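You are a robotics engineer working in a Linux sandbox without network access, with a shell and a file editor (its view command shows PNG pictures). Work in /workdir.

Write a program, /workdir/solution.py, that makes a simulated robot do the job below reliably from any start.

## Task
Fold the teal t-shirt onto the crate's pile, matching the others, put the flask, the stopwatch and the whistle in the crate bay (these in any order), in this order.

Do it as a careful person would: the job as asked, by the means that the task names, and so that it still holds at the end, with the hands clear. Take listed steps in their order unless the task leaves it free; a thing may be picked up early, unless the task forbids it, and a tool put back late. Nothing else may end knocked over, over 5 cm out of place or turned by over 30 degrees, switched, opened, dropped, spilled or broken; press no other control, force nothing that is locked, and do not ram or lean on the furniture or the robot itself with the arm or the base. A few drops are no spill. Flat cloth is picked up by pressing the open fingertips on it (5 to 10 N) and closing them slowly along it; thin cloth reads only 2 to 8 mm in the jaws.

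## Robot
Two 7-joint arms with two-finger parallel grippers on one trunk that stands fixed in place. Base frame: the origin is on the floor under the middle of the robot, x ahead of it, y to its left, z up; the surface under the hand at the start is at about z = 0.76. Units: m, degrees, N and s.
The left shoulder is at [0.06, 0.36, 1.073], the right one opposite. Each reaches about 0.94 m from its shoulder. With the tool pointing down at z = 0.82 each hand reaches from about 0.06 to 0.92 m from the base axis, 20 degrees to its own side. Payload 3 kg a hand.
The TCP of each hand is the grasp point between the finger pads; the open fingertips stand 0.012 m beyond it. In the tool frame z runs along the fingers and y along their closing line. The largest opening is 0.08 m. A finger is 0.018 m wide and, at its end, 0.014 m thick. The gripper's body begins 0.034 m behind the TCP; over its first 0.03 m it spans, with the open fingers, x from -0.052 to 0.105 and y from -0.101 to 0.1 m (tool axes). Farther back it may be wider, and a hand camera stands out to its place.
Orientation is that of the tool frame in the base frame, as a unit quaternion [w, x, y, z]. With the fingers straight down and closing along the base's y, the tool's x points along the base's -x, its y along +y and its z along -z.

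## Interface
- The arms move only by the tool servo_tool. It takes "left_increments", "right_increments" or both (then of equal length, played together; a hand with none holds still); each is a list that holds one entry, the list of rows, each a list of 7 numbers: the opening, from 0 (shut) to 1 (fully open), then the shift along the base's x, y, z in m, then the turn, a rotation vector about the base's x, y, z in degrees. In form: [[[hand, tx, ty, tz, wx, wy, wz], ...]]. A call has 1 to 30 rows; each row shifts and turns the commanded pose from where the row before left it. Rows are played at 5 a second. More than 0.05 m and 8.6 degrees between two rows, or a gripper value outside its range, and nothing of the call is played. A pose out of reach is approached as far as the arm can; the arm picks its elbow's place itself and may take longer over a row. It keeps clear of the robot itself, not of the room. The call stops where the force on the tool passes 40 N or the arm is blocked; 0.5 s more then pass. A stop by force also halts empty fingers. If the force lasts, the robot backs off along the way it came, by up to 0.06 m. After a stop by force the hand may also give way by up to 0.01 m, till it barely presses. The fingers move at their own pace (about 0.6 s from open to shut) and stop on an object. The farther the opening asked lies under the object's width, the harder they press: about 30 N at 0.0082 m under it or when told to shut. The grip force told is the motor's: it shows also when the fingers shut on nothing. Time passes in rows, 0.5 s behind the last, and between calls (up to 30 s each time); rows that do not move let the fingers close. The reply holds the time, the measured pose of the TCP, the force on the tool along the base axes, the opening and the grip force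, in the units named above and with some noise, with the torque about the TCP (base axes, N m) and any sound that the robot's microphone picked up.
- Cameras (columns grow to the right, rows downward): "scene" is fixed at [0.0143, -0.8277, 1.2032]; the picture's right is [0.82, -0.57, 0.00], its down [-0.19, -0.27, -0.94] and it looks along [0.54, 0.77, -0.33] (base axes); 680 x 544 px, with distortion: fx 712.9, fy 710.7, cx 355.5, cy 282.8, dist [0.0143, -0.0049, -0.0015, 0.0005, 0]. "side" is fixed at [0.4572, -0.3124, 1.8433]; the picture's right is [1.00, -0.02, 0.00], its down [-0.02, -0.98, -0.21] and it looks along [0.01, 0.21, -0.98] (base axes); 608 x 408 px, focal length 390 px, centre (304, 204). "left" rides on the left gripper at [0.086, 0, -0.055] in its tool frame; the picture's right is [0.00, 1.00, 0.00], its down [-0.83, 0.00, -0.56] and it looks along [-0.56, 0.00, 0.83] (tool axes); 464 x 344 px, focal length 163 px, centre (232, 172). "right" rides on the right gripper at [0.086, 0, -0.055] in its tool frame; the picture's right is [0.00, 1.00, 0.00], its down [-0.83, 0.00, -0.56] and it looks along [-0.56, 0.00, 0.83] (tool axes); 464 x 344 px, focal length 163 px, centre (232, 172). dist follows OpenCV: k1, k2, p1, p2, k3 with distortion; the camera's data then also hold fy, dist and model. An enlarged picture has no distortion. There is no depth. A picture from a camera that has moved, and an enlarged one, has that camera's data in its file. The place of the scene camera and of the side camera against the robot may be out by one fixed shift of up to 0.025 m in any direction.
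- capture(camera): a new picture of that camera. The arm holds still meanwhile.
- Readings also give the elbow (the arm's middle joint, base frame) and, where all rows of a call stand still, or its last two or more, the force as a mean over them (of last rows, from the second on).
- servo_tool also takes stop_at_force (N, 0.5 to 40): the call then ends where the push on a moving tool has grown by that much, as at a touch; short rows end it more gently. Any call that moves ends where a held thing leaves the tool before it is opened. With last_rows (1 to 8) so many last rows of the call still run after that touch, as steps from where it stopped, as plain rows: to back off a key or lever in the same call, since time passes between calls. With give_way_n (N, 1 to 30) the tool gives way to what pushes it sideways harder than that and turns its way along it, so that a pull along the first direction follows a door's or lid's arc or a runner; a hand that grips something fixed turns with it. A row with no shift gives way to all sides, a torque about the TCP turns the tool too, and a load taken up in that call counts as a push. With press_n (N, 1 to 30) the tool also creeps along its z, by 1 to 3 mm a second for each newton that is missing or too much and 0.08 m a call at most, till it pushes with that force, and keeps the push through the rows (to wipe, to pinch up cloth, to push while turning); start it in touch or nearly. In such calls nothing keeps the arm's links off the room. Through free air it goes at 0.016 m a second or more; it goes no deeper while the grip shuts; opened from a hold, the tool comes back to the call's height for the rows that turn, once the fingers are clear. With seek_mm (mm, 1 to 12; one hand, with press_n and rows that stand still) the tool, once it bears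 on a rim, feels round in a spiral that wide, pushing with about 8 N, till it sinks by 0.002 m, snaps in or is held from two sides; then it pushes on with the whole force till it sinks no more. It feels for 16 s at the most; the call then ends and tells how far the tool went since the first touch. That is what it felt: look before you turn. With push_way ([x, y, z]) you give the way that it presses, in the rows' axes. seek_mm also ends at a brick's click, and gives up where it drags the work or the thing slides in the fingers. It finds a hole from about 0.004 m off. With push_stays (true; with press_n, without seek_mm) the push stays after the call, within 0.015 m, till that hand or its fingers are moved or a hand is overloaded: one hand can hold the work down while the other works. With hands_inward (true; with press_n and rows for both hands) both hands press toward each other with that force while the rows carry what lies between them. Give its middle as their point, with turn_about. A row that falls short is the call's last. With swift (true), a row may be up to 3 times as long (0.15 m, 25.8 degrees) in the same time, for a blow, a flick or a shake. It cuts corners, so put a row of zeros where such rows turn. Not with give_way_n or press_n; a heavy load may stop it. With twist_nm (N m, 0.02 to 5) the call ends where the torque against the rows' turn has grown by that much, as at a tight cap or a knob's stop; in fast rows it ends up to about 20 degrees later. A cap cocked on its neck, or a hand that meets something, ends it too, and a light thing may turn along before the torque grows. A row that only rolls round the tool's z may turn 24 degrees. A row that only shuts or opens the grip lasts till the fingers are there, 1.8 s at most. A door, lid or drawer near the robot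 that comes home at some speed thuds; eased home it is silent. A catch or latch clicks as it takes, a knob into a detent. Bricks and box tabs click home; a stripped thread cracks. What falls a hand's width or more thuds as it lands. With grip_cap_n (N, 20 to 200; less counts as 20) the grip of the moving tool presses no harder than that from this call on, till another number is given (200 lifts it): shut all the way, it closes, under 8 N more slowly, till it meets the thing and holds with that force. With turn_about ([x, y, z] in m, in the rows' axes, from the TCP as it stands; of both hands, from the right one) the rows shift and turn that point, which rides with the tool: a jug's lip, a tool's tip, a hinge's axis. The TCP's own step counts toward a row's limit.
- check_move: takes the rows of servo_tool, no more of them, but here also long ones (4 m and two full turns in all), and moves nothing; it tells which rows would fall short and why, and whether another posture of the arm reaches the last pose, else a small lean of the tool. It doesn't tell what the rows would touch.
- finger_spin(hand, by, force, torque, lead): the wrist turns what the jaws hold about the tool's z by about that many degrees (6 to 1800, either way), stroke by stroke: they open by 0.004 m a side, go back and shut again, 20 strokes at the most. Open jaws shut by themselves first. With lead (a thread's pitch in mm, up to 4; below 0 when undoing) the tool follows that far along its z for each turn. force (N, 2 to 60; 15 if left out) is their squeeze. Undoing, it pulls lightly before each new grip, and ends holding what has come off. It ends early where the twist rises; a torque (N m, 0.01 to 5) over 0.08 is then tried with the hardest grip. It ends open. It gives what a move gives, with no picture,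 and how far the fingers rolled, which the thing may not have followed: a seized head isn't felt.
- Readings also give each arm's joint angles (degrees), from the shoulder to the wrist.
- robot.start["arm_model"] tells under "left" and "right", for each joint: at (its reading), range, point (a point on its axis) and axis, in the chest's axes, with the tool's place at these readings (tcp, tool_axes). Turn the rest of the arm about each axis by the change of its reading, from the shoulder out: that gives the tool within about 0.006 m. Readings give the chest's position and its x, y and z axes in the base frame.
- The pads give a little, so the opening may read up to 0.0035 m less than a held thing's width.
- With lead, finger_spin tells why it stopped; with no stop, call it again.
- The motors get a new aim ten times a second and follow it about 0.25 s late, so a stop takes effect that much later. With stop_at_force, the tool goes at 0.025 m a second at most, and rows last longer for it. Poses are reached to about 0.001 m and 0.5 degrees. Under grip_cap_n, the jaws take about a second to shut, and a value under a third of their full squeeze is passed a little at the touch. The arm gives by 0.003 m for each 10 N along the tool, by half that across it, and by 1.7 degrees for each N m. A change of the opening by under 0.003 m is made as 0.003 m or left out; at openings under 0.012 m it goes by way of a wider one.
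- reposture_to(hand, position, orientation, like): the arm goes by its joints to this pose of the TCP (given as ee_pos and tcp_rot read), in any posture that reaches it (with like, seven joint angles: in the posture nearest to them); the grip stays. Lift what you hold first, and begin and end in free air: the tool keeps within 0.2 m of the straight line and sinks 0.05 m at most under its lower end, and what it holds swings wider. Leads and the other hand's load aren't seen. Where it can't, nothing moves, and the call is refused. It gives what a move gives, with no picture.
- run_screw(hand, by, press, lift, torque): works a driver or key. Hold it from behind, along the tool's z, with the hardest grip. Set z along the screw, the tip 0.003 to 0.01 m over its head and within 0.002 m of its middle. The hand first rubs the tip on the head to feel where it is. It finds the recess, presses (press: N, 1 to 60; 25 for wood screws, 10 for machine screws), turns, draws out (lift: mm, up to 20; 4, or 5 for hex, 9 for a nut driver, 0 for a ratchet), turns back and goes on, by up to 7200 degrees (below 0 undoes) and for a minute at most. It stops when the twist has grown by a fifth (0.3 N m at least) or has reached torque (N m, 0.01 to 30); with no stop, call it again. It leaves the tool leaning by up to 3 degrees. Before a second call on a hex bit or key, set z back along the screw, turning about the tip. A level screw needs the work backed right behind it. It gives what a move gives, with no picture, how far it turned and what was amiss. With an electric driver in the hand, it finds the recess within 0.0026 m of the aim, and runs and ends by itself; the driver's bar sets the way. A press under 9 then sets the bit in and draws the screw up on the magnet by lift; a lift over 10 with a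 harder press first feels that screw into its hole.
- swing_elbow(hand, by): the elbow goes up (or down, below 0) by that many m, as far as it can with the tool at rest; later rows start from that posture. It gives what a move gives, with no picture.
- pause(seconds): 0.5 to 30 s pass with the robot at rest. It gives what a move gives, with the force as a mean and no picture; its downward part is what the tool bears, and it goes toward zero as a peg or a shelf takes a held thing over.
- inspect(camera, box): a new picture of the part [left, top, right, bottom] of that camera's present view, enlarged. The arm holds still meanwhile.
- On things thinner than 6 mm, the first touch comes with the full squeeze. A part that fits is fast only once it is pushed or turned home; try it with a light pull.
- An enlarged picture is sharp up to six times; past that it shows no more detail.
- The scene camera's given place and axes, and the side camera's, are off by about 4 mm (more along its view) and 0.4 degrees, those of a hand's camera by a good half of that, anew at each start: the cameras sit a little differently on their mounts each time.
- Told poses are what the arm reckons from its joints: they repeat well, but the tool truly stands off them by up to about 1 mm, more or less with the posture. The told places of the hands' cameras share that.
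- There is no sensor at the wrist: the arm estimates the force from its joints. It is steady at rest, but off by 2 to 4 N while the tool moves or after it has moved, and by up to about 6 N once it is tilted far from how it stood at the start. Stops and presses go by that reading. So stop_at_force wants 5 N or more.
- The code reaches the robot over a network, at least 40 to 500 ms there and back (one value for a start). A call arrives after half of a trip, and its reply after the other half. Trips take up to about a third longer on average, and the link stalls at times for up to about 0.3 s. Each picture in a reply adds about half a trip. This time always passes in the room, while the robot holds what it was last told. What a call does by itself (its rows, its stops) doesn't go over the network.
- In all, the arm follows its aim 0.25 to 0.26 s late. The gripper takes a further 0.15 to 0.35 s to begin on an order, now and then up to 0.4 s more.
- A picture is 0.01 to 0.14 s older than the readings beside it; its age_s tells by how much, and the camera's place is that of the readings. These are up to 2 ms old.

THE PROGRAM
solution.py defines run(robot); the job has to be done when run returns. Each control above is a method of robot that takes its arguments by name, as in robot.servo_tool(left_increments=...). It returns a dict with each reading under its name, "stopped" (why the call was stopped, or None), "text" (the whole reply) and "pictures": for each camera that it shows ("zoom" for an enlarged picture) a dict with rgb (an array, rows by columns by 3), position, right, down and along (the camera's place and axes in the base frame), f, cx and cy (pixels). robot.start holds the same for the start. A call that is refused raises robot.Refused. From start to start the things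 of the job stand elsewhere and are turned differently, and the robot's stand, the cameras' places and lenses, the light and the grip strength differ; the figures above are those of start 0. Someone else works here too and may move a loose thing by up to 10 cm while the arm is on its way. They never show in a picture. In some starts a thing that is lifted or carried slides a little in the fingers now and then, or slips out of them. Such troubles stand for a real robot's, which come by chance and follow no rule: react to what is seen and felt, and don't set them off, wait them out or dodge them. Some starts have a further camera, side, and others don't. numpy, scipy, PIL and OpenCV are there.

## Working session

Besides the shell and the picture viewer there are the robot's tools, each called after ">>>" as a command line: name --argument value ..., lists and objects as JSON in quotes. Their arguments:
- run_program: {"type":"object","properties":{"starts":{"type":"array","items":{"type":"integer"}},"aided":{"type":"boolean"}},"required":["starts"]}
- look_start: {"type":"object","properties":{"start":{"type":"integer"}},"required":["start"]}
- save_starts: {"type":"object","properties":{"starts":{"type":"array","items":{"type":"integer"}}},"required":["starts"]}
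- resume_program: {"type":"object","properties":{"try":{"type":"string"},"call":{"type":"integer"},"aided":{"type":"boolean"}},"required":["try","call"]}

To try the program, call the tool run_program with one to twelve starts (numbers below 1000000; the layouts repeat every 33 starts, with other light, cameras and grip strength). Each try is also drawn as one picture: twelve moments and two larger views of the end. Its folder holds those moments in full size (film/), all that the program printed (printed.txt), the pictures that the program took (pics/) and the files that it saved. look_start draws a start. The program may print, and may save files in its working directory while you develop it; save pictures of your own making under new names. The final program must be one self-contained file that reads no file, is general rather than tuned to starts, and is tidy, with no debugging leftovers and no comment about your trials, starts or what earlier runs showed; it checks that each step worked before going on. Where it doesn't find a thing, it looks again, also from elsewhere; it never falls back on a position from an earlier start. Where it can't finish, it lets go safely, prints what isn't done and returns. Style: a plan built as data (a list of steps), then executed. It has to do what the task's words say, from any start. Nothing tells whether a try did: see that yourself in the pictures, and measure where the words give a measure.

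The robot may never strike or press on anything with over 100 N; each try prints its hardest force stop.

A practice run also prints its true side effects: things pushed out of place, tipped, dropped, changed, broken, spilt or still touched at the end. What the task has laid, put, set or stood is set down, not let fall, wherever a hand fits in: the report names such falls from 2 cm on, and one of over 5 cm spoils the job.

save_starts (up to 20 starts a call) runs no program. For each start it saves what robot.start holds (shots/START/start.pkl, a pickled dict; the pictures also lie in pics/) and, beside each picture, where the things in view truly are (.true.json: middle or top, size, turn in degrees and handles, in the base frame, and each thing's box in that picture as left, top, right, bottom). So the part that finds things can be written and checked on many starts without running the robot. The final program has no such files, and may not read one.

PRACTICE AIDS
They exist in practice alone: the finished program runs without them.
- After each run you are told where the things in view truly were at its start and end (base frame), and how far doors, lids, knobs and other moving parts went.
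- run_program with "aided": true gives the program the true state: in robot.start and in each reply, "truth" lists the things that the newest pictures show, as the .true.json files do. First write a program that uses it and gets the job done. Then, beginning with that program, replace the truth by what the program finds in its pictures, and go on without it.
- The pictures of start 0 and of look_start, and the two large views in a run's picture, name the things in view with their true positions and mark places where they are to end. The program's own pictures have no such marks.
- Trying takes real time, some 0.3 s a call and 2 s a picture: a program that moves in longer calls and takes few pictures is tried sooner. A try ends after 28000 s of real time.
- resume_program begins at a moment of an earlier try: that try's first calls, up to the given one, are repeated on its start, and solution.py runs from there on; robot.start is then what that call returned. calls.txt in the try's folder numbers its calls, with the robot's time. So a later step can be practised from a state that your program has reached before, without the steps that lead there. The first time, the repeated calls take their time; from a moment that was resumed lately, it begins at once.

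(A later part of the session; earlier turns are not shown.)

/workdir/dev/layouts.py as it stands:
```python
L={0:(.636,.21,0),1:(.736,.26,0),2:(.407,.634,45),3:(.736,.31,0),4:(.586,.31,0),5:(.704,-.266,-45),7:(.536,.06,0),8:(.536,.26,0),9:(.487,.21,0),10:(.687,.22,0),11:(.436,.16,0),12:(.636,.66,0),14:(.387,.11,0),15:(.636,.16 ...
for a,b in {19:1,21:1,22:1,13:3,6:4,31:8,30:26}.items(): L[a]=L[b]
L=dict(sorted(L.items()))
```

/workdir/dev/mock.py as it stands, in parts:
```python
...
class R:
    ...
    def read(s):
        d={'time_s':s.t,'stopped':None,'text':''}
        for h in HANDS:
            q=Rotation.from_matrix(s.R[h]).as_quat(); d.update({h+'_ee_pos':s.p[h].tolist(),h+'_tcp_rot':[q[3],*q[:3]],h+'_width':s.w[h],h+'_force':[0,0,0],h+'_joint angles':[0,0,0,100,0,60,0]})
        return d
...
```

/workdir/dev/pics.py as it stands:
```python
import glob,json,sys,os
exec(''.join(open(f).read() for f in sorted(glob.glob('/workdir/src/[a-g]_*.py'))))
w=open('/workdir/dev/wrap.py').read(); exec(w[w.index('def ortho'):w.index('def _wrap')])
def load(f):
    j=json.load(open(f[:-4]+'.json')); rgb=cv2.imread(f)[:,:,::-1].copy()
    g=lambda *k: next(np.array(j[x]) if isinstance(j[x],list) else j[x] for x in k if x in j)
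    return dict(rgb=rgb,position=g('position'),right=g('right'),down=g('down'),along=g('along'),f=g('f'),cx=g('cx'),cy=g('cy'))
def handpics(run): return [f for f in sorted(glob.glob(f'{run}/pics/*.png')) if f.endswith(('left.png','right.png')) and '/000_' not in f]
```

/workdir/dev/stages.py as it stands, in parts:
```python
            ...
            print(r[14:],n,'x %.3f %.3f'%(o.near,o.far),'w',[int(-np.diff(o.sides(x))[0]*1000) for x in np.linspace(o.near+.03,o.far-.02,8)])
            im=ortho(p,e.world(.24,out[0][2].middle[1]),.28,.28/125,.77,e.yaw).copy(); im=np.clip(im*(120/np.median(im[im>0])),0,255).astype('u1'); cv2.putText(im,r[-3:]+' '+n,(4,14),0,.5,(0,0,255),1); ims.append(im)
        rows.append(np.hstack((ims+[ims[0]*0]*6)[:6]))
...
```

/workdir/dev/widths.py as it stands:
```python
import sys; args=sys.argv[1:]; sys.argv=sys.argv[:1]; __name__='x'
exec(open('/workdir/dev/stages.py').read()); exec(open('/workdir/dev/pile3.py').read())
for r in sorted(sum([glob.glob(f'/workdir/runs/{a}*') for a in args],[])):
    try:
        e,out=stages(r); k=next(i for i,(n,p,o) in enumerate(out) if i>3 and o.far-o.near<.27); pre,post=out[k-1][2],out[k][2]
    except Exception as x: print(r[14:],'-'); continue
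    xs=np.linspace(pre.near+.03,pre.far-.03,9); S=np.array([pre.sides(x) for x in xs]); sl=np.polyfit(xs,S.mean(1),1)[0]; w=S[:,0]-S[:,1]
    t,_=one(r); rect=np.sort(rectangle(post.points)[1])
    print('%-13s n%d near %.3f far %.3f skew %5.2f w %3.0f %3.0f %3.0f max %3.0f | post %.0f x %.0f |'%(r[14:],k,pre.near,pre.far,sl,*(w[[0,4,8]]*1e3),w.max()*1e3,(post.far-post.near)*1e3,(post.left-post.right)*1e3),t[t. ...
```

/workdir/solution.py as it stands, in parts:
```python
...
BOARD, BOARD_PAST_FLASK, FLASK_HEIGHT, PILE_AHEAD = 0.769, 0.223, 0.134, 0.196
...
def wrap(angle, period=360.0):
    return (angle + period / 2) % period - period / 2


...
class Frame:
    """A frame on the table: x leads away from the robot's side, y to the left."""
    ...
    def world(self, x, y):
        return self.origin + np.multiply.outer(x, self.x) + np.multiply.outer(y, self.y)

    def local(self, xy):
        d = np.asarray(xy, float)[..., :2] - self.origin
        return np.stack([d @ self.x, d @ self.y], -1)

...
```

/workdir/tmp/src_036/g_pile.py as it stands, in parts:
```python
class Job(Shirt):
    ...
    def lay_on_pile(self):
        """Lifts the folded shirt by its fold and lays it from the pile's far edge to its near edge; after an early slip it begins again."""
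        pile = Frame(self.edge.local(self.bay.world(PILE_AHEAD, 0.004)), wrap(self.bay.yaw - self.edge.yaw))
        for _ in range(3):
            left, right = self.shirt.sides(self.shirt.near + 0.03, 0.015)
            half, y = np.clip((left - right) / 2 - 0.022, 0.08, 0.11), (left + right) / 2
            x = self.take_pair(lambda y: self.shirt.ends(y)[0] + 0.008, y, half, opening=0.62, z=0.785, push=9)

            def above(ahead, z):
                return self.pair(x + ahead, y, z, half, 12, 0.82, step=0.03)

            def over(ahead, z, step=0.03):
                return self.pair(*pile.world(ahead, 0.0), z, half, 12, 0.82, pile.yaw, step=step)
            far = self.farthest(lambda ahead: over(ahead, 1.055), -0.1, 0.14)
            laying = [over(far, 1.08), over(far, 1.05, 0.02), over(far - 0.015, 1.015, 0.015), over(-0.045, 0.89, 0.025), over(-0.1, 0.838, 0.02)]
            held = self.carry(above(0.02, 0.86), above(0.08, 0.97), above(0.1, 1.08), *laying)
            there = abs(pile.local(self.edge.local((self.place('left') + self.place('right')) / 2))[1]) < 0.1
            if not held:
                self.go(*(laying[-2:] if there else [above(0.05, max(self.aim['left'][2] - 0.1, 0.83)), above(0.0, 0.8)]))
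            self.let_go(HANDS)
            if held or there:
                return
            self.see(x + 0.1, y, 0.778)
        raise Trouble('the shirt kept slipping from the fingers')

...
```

```bash
cd /workdir; cat runs/038_*/printed.txt | cut -c1-200; python3 dev/widths.py 038; python3 dev/pile3.py 038 >/dev/null; python3 -c "
from PIL import Image; print(Image.open('/workdir/tmp/a.png').size)"; cat dev/pile3.py
```

```text
038_start329  n6 near 0.056 far 0.530 skew -0.06 w 202 200 174 max 204 | post 234 x 212 | x -122  123 y -114  100 size 0.245 0.214 fill 0.90
038_start330  n6 near -0.004 far 0.444 skew -0.06 w 202 206 172 max 212 | post 232 x 224 | x -125  117 y -110  112 size 0.242 0.222 fill 0.96
038_start331  n7 near 0.046 far 0.354 skew -0.09 w 172 214 186 max 216 | post 236 x 216 | x -128  119 y -127  110 size 0.247 0.236 fill 0.92
038_start333  n7 near 0.056 far 0.352 skew -0.11 w 187 212 182 max 227 | post 236 x 242 | x -124  123 y -122  116 size 0.248 0.238 fill 0.89
038_start334  n6 near 0.032 far 0.502 skew -0.05 w 204 216 177 max 216 | post 252 x 220 | x -124  139 y -123  105 size 0.263 0.229 fill 0.89
038_start336  n6 near 0.046 far 0.510 skew -0.03 w 200 204 172 max 208 | post 234 x 220 | x -120  119 y -112  105 size 0.240 0.217 fill 0.95
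038_start337  n6 near 0.004 far 0.480 skew -0.04 w 182 192 188 max 204 | post 232 x 212 | x -122  112 y -126  104 size 0.234 0.230 fill 0.91
038_start338  n6 near 0.046 far 0.514 skew -0.04 w 200 200 180 max 206 | post 238 x 208 | x -123  115 y -119  106 size 0.237 0.225 fill 0.94
038_start339  n6 near 0.062 far 0.524 skew -0.03 w 206 206 184 max 208 | post 216 x 216 | x -122  114 y -111  111 size 0.237 0.222 fill 0.94
038_start340  n7 near 0.066 far 0.378 skew -0.07 w 164 204 182 max 210 | post 222 x 210 | x -124  119 y -125  104 size 0.243 0.229 fill 0.93
(1500, 1125)
exec(open('/workdir/dev/pics.py').read())
from multiprocessing import Pool
Z=0.82; res=0.0008; H=0.17
def one(r):
    best=None
    for f in handpics(r)[:5:-1]:
        p=load(f)
        if p['position'][2]<1.17: continue
        hit=(p['position']+p['along']*(0.8-p['position'][2])/p['along'][2])[:2]; v=View(p)
        ps=[q for q in v.patches(v.teal(),Z,hit,.55,.004) if len(q)*16e-6>.025]
        if len(ps)>1: break
        if not ps: continue
        off=np.linalg.norm(ps[0].mean(0)-p['position'][:2])
        if best is None or off<best[0]:
            fit=find_crate(v,ps[0].mean(0),.2)
            if fit: best=(off,f,v,fit[0])
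    if not best: return r+' none',None
    off,f,v,b=best; c=b.moved(.196,.004); P=c.local(v.patches(v.teal(),Z,c.origin,.22)[0]); lo,hi=np.percentile(P,[.2,99.8],axis=0)
    t='%s %s off %.2f x %4.0f %4.0f y %4.0f %4.0f size %.3f %.3f fill %.2f'%(r[14:],os.path.basename(f),off,lo[0]*1e3,hi[0]*1e3,lo[1]*1e3,hi[1]*1e3,*(hi-lo),len(P)*4e-6/np.prod(hi-lo))
    im=ortho(v.camera,c.origin,H,res,Z,c.yaw).copy(); n=im.shape[0]/2; im=np.clip(im*(105/np.median(im[im>0])),0,255).astype('u1')
    for m,col in ((0,(0,255,255)),(.025,(0,0,255))): cv2.rectangle(im,(int(n-(.1075+m)/res),int(n-(.122+m)/res)),(int(n+(.1075+m)/res),int(n+(.122+m)/res)),col,1)
    cv2.putText(im,r[14:],(4,16),0,.6,(0,0,255),2); return t,im
if __name__=='__main__':
    out=[one(r) for r in sorted(sum([glob.glob(f'/workdir/runs/{a}*') for a in sys.argv[1:]],[]))]
    for t,_ in out: print(t)
    ims=[i for _,i in out if i is not None]; k=3 if len(ims)<=6 else 4 if len(ims)<=12 else 6
    while len(ims)%k: ims.append(ims[0]*0)
    im=np.vstack([np.hstack(ims[i:i+k]) for i in range(0,len(ims),k)])
    cv2.imwrite('/workdir/tmp/a.png',cv2.resize(im,None,fx=min(1,1500/im.shape[1]),fy=min(1,1500/im.shape[1]),interpolation=cv2.INTER_AREA))
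```

View /workdir/tmp/a.png

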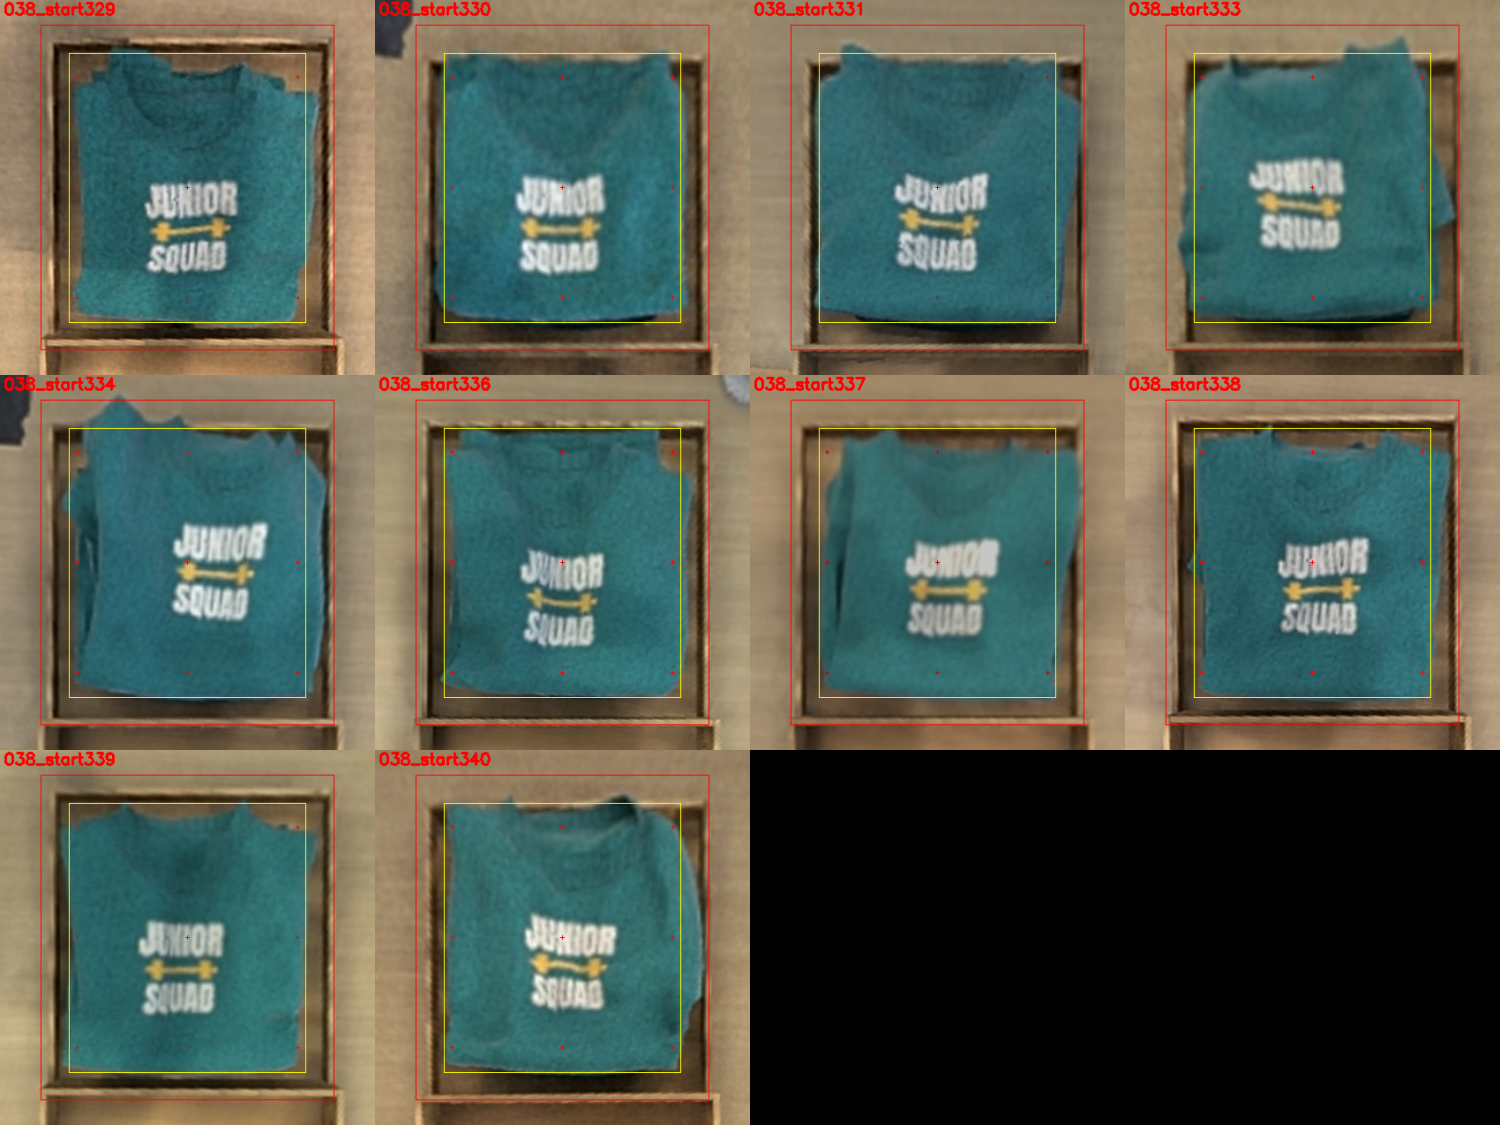

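```bash
cd /workdir; cp solution.py tmp/solution_038.py; cp -r src tmp/src_038; sed -e 's/e.world(.24,out\[0\]\[2\].middle\[1\]),.28,.28\/125/e.world(.26,out[0][2].middle[1]),.3,.3\/150/' dev/stages.py > dev/stages2.py; python3 dev/stages2.py 038_start333 038_start334 038_start337 038_start331 038_start340; cat src/e_cloth.py
```

```text
038_start331 047_right x -0.004 0.348 w [396, 358, 342, 342, 342, 340, 340, 342]
038_start331 066_right x -0.004 0.350 w [380, 330, 254, 226, 201, 188, 184, 179]
038_start331 084_right x -0.004 0.348 w [198, 206, 208, 209, 204, 200, 188, 180]
038_start331 094_right x 0.046 0.354 w [172, 192, 214, 214, 204, 198, 190, 183]
038_start331 104_right x 0.070 0.306 w [218, 217, 213, 210, 206, 202, 192, 190]
038_start333 047_right x -0.004 0.356 w [396, 359, 343, 342, 342, 342, 343, 338]
038_start333 069_right x -0.004 0.356 w [374, 330, 258, 224, 198, 192, 184, 174]
038_start333 086_right x -0.004 0.354 w [172, 190, 196, 201, 202, 198, 192, 179]
038_start333 096_right x 0.056 0.352 w [186, 198, 222, 218, 207, 201, 194, 180]
038_start333 109_right x 0.094 0.330 w [225, 244, 244, 240, 234, 230, 217, 191]
038_start334 049_right x 0.022 0.498 w [321, 438, 410, 348, 346, 346, 342, 348]
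038_start334 067_right x 0.034 0.502 w [270, 398, 374, 278, 224, 198, 188, 176]
038_start334 087_right x 0.032 0.502 w [203, 208, 209, 214, 210, 200, 186, 175]
038_start334 102_right x 0.238 0.490 w [212, 208, 210, 218, 217, 210, 200, 185]
038_start337 054_right x -0.002 0.474 w [310, 438, 424, 389, 343, 342, 343, 342]
038_start337 072_right x 0.006 0.480 w [250, 390, 400, 346, 250, 218, 206, 190]
038_start337 092_right x 0.004 0.480 w [182, 182, 180, 186, 196, 204, 202, 184]
038_start337 104_right x 0.160 0.392 w [209, 214, 214, 210, 206, 200, 186, 174]
038_start340 047_right x -0.004 0.378 w [446, 413, 369, 346, 344, 344, 344, 344]
038_start340 065_right x -0.004 0.394 w [380, 392, 314, 224, 204, 196, 184, 179]
038_start340 083_right x -0.004 0.394 w [180, 196, 204, 207, 204, 198, 188, 180]
038_start340 095_right x 0.066 0.378 w [164, 198, 210, 206, 200, 196, 190, 180]
038_start340 106_right x 0.114 0.336 w [210, 206, 202, 200, 198, 190, 186, 172]


class Cloth(Gear):
    """Handles cloth; places are given in the frame of the table's edge."""

    def __init__(self, robot):
        super().__init__(robot)
        self.shirt = self.flask = self.clutter = None

    def hold(self, hand, x, y, z, yaw=None, grip=0.0, level=False, inward=0.0, floor=TABLE):
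        """A pose that reaches the place; if not told otherwise the fingers close along x and the camera points outwards."""
        yaw = -90.0 * SIDE[hand] if yaw is None else yaw
        return reach(hand, self.edge.world(x, y), z, self.edge.yaw + yaw, grip, level, floor, -inward * SIDE[hand] * self.edge.y)

    def pair(self, x, y, z, half, inward=0.0, floor=TABLE, turn=0.0, **pace):
        """A leg for both hands, each half to its side of the place."""
        places = {h: Frame((x, y), turn).world(0.0, SIDE[h] * half) for h in HANDS}
        return {**{h: self.hold(h, *xy, z, inward=inward, floor=floor) for h, xy in places.items()}, **pace}

    def farthest(self, leg_at, low=0.13, high=0.6):
        """The largest x for which the hands reach the leg that leg_at makes of it."""
        for _ in range(8):
            x = (low + high) / 2
            leg = leg_at(x)
            low, high = (x, high) if min(slack(h, leg[h]) for h in HANDS if h in leg) >= 0 else (low, x)
        return low

    def clearance(self, p, bay=None):
        """How far the gripper's body at pose p stays clear of the crate and the flask; the camera may dip into the bay."""
        points = body(p)
        x, y = (bay or self.bay).local(points).T
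        boxes = ((0.0145, 0.0705, 0.14, BAY_RIM), (0.144, 0.2, 0.14, LOW_RIM), (PILE_AHEAD, 0.125, 0.115, PILE_TOP))
        gaps = np.min([np.max([abs(x - middle) - long, abs(y) - wide, points[:, 2] - top], 0) for middle, long, wide, top in boxes], 0)
        gaps = np.where(BODY[:, 0] > 0.06, np.maximum(gaps, np.minimum(0.05 - abs(x), 0.134 - abs(y))), gaps)
        if self.flask is not None:
            beside = np.linalg.norm(points[:, :2] - self.flask, axis=1) - GEAR['flask']['radius'] - 0.008
            gaps = np.minimum(gaps, np.maximum(beside, points[:, 2] - BOARD - FLASK_HEIGHT))
        return gaps.min()

    def strain(self, hand, p, bay=None):
        """A cost for pose p, in degrees of lean; it is large where the hand cannot go there."""
        gap = self.clearance(p, bay)
        lack = max(-slack(hand, p), 0) + max(0.012 - gap, 0) + 0.03 * (gap < 0.002) + (not wrist_allows(hand, p, p[3]))
        return np.hypot(p[4], p[5]) + 3000 * lack

    def see(self, x, y, z=0.768):
        """Takes the shirt's outline from above, and notes where the flask and other things stand."""
        for height, aside in ((1.2, 0.0), (1.28, -0.15), (1.28, 0.15)):
            centre = np.array([x, y + aside])
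            place = self.edge.world(*centre)
            hand = 'right' if slack('right', pose(place, 1.2, 0.0)) > -0.1 else 'left'
            view = self.look(place, hand, height)
            flask = find_flask(view, self.edge.world(0.06, -0.08), 0.2)
            self.flask = flask[0] if flask else self.flask
            shirt = find_shirt(view, self.edge, self.bay, centre, z)
            if shirt:
                self.shirt, self.clutter = shirt, self.edge.local(find_clutter(view, place))
                return shirt
        raise Trouble('the shirt was not found')

    def grab(self, spots, opening=0.5, z=0.78, push=8, inward=0.0, thickest=0.0062):
        """Pinches cloth; spots gives for each hand the place, the yaw and the way to go farther in after a miss."""
        todo, misses = list(spots), dict.fromkeys(spots, 0)
        for attempt in range(3):
            low = {h: self.hold(h, *(np.add(xy, 0.008 * misses[h] * np.array(deeper))), z, yaw, opening + 0.1 * misses[h], True, inward * (abs(yaw) == 90))
                   for h, (xy, yaw, deeper) in spots.items() if h in todo}
            rise = {h: 0.07 if not attempt else 0.0 if self.has_cloth(h) else 0.02 for h in todo}
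            self.go({**{h: raised(p, rise[h]) for h, p in low.items()}, 'rows': 3}, {**low, 'step': 0.035})
            if max(self.place(h)[2] for h in todo) > z + 0.025:
                break
            self.pinch(todo, push + attempt)
            misses = {h: n + (self.width(h) < 0.0018) for h, n in misses.items()}
            todo = [h for h in todo if not self.has_cloth(h) or not (attempt or 0.0018 < self.width(h) < thickest)]
            if not todo:
                return True
        self.let_go(list(spots))
        return False

    def has_cloth(self, hand):
        return 0.0007 < self.width(hand) < 0.016

    def approach(self, spots, opening, inward=0.0):
        """Brings empty hands over the places that they are to pinch."""
        wide = 0.06 * (len(spots) - 1)
        self.travel({h: self.hold(h, xy[0], xy[1] + SIDE[h] * wide, 0.96, yaw, opening, inward=inward) for h, (xy, yaw, _) in spots.items()})

    def let_go(self, hands, opening=0.4):
        for ramp in ((0.25, 0.5, 0.75, 1.0), (1.0, 1.0)):
            self.send({h: [[max(opening * f, self.aim[h][6]), 0, 0, 0, 0, 0, 0] for f in ramp] for h in hands})
            if min(map(self.width, hands)) > 0.06 * opening:
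                break
        for h in hands:
            self.aim[h][:3], self.aim[h][6] = self.place(h), opening
        self.go({h: raised(self.aim[h], 0.07) for h in hands})

    def fold_over(self, start, end):
        """With one hand, takes the cloth's edge at start and lays it down at end; a crosswise pinch takes up more of the flap."""
        way, length = unit(np.subtract(end, start)), np.linalg.norm(np.subtract(end, start))

        def effort(choice):
            hand, yaw, inward, inset = choice
            first, last = self.hold(hand, *(start + inset * way), 0.775, yaw, level=True, inward=inward), self.hold(hand, *end, 0.787, yaw)
            return self.strain(hand, first) + 0.3 * self.strain(hand, last) + 0.3 * abs(wrap(yaw, 180)) + 0.05 * abs(yaw) + 8 * (hand == 'left') + 1800 * inset
        turns = [(yaw, 0) for yaw in (0, 20, -20, 40, -40, 65, -65, 90, -90, 180, -180)] + [(90, 12), (-90, -12)]
        hand, yaw, inward, inset = min(((h, *turn, inset) for h in HANDS for turn in turns for inset in np.arange(0, min(0.18 * length, 0.04), 0.008)), key=effort)
        start, end = start + inset * way, end - (0.16 * length * np.sin(np.radians(yaw)) ** 2 + 0.3 * inset) * way
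        spots = {hand: (start, yaw, way)}
        self.approach(spots, 0.5, inward)
        if self.grab(spots, inward=inward):
            apex, foot = 0.4 * np.linalg.norm(end - start), self.aim[hand][2]
            self.go(*({hand: self.hold(hand, *(start + f * (end - start)), foot + f * (0.787 - foot) + k * apex, yaw), 'step': 0.035}
                      for f, k in ((0.15, 0.5), (0.5, 1.0), (0.85, 0.55), (1.0, 0.0))))
            self.let_go([hand])

    def carry(self, *legs):
        """Moves both hands with cloth in them; a leg that falls short does not keep the next ones from being tried."""
        legs = list(legs)
        while legs and self.go(*legs) and all(map(self.has_cloth, HANDS)):
            gaps = [sum(np.linalg.norm(leg[h][:3] - self.place(h)) for h in HANDS) for leg in legs]
            legs = legs[int(np.argmin(gaps)) + 1:]
        return all(map(self.has_cloth, HANDS))
```

View /workdir/tmp/a.png

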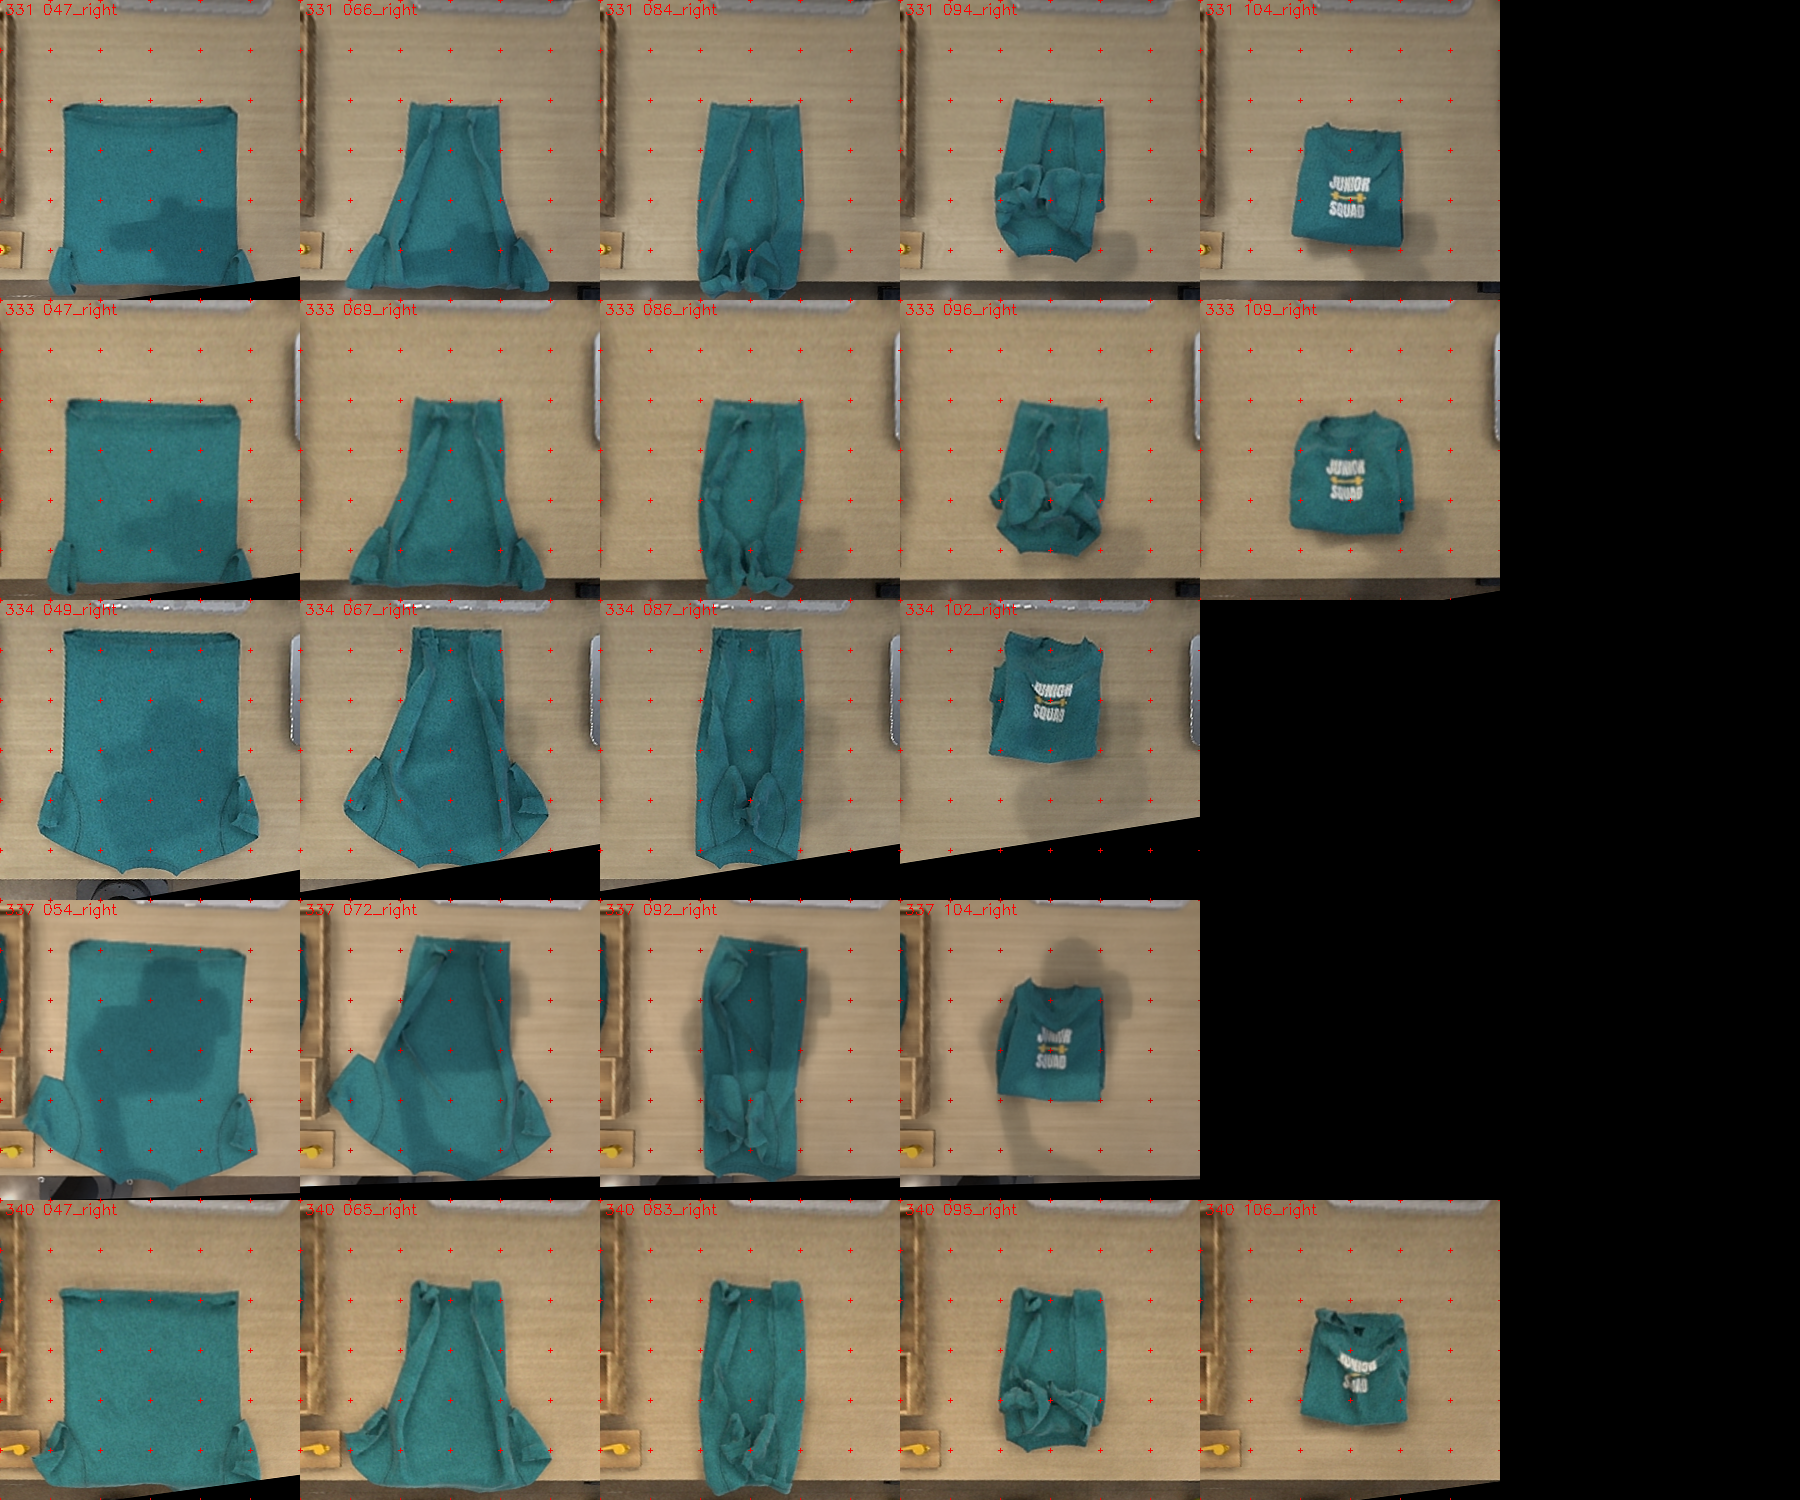

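```bash
cd /workdir; python3 - <<'E'
p='src/g_pile.py'; s=open(p).read()
a="pile = Frame(self.edge.local(self.bay.world(PILE_AHEAD, 0.004)), wrap(self.bay.yaw - self.edge.yaw))"
assert a in s
s=s.replace(a,"pile = Frame(self.edge.local(self.bay.world(PILE_AHEAD, 0.008)), wrap(self.bay.yaw - self.edge.yaw) + 1.2)")
open(p,'w').write(s)
E
cat src/[a-g]_*.py > solution.py; python3 -m py_compile solution.py; diff solution.py tmp/solution_038.py; grep -n "#" solution.py | head; md5sum solution.py
```

```text
1175c1175
<         pile = Frame(self.edge.local(self.bay.world(PILE_AHEAD, 0.008)), wrap(self.bay.yaw - self.edge.yaw) + 1.2)
---
>         pile = Frame(self.edge.local(self.bay.world(PILE_AHEAD, 0.004)), wrap(self.bay.yaw - self.edge.yaw))
26005bf0b17a010f940442f26e8fe812  solution.py
```

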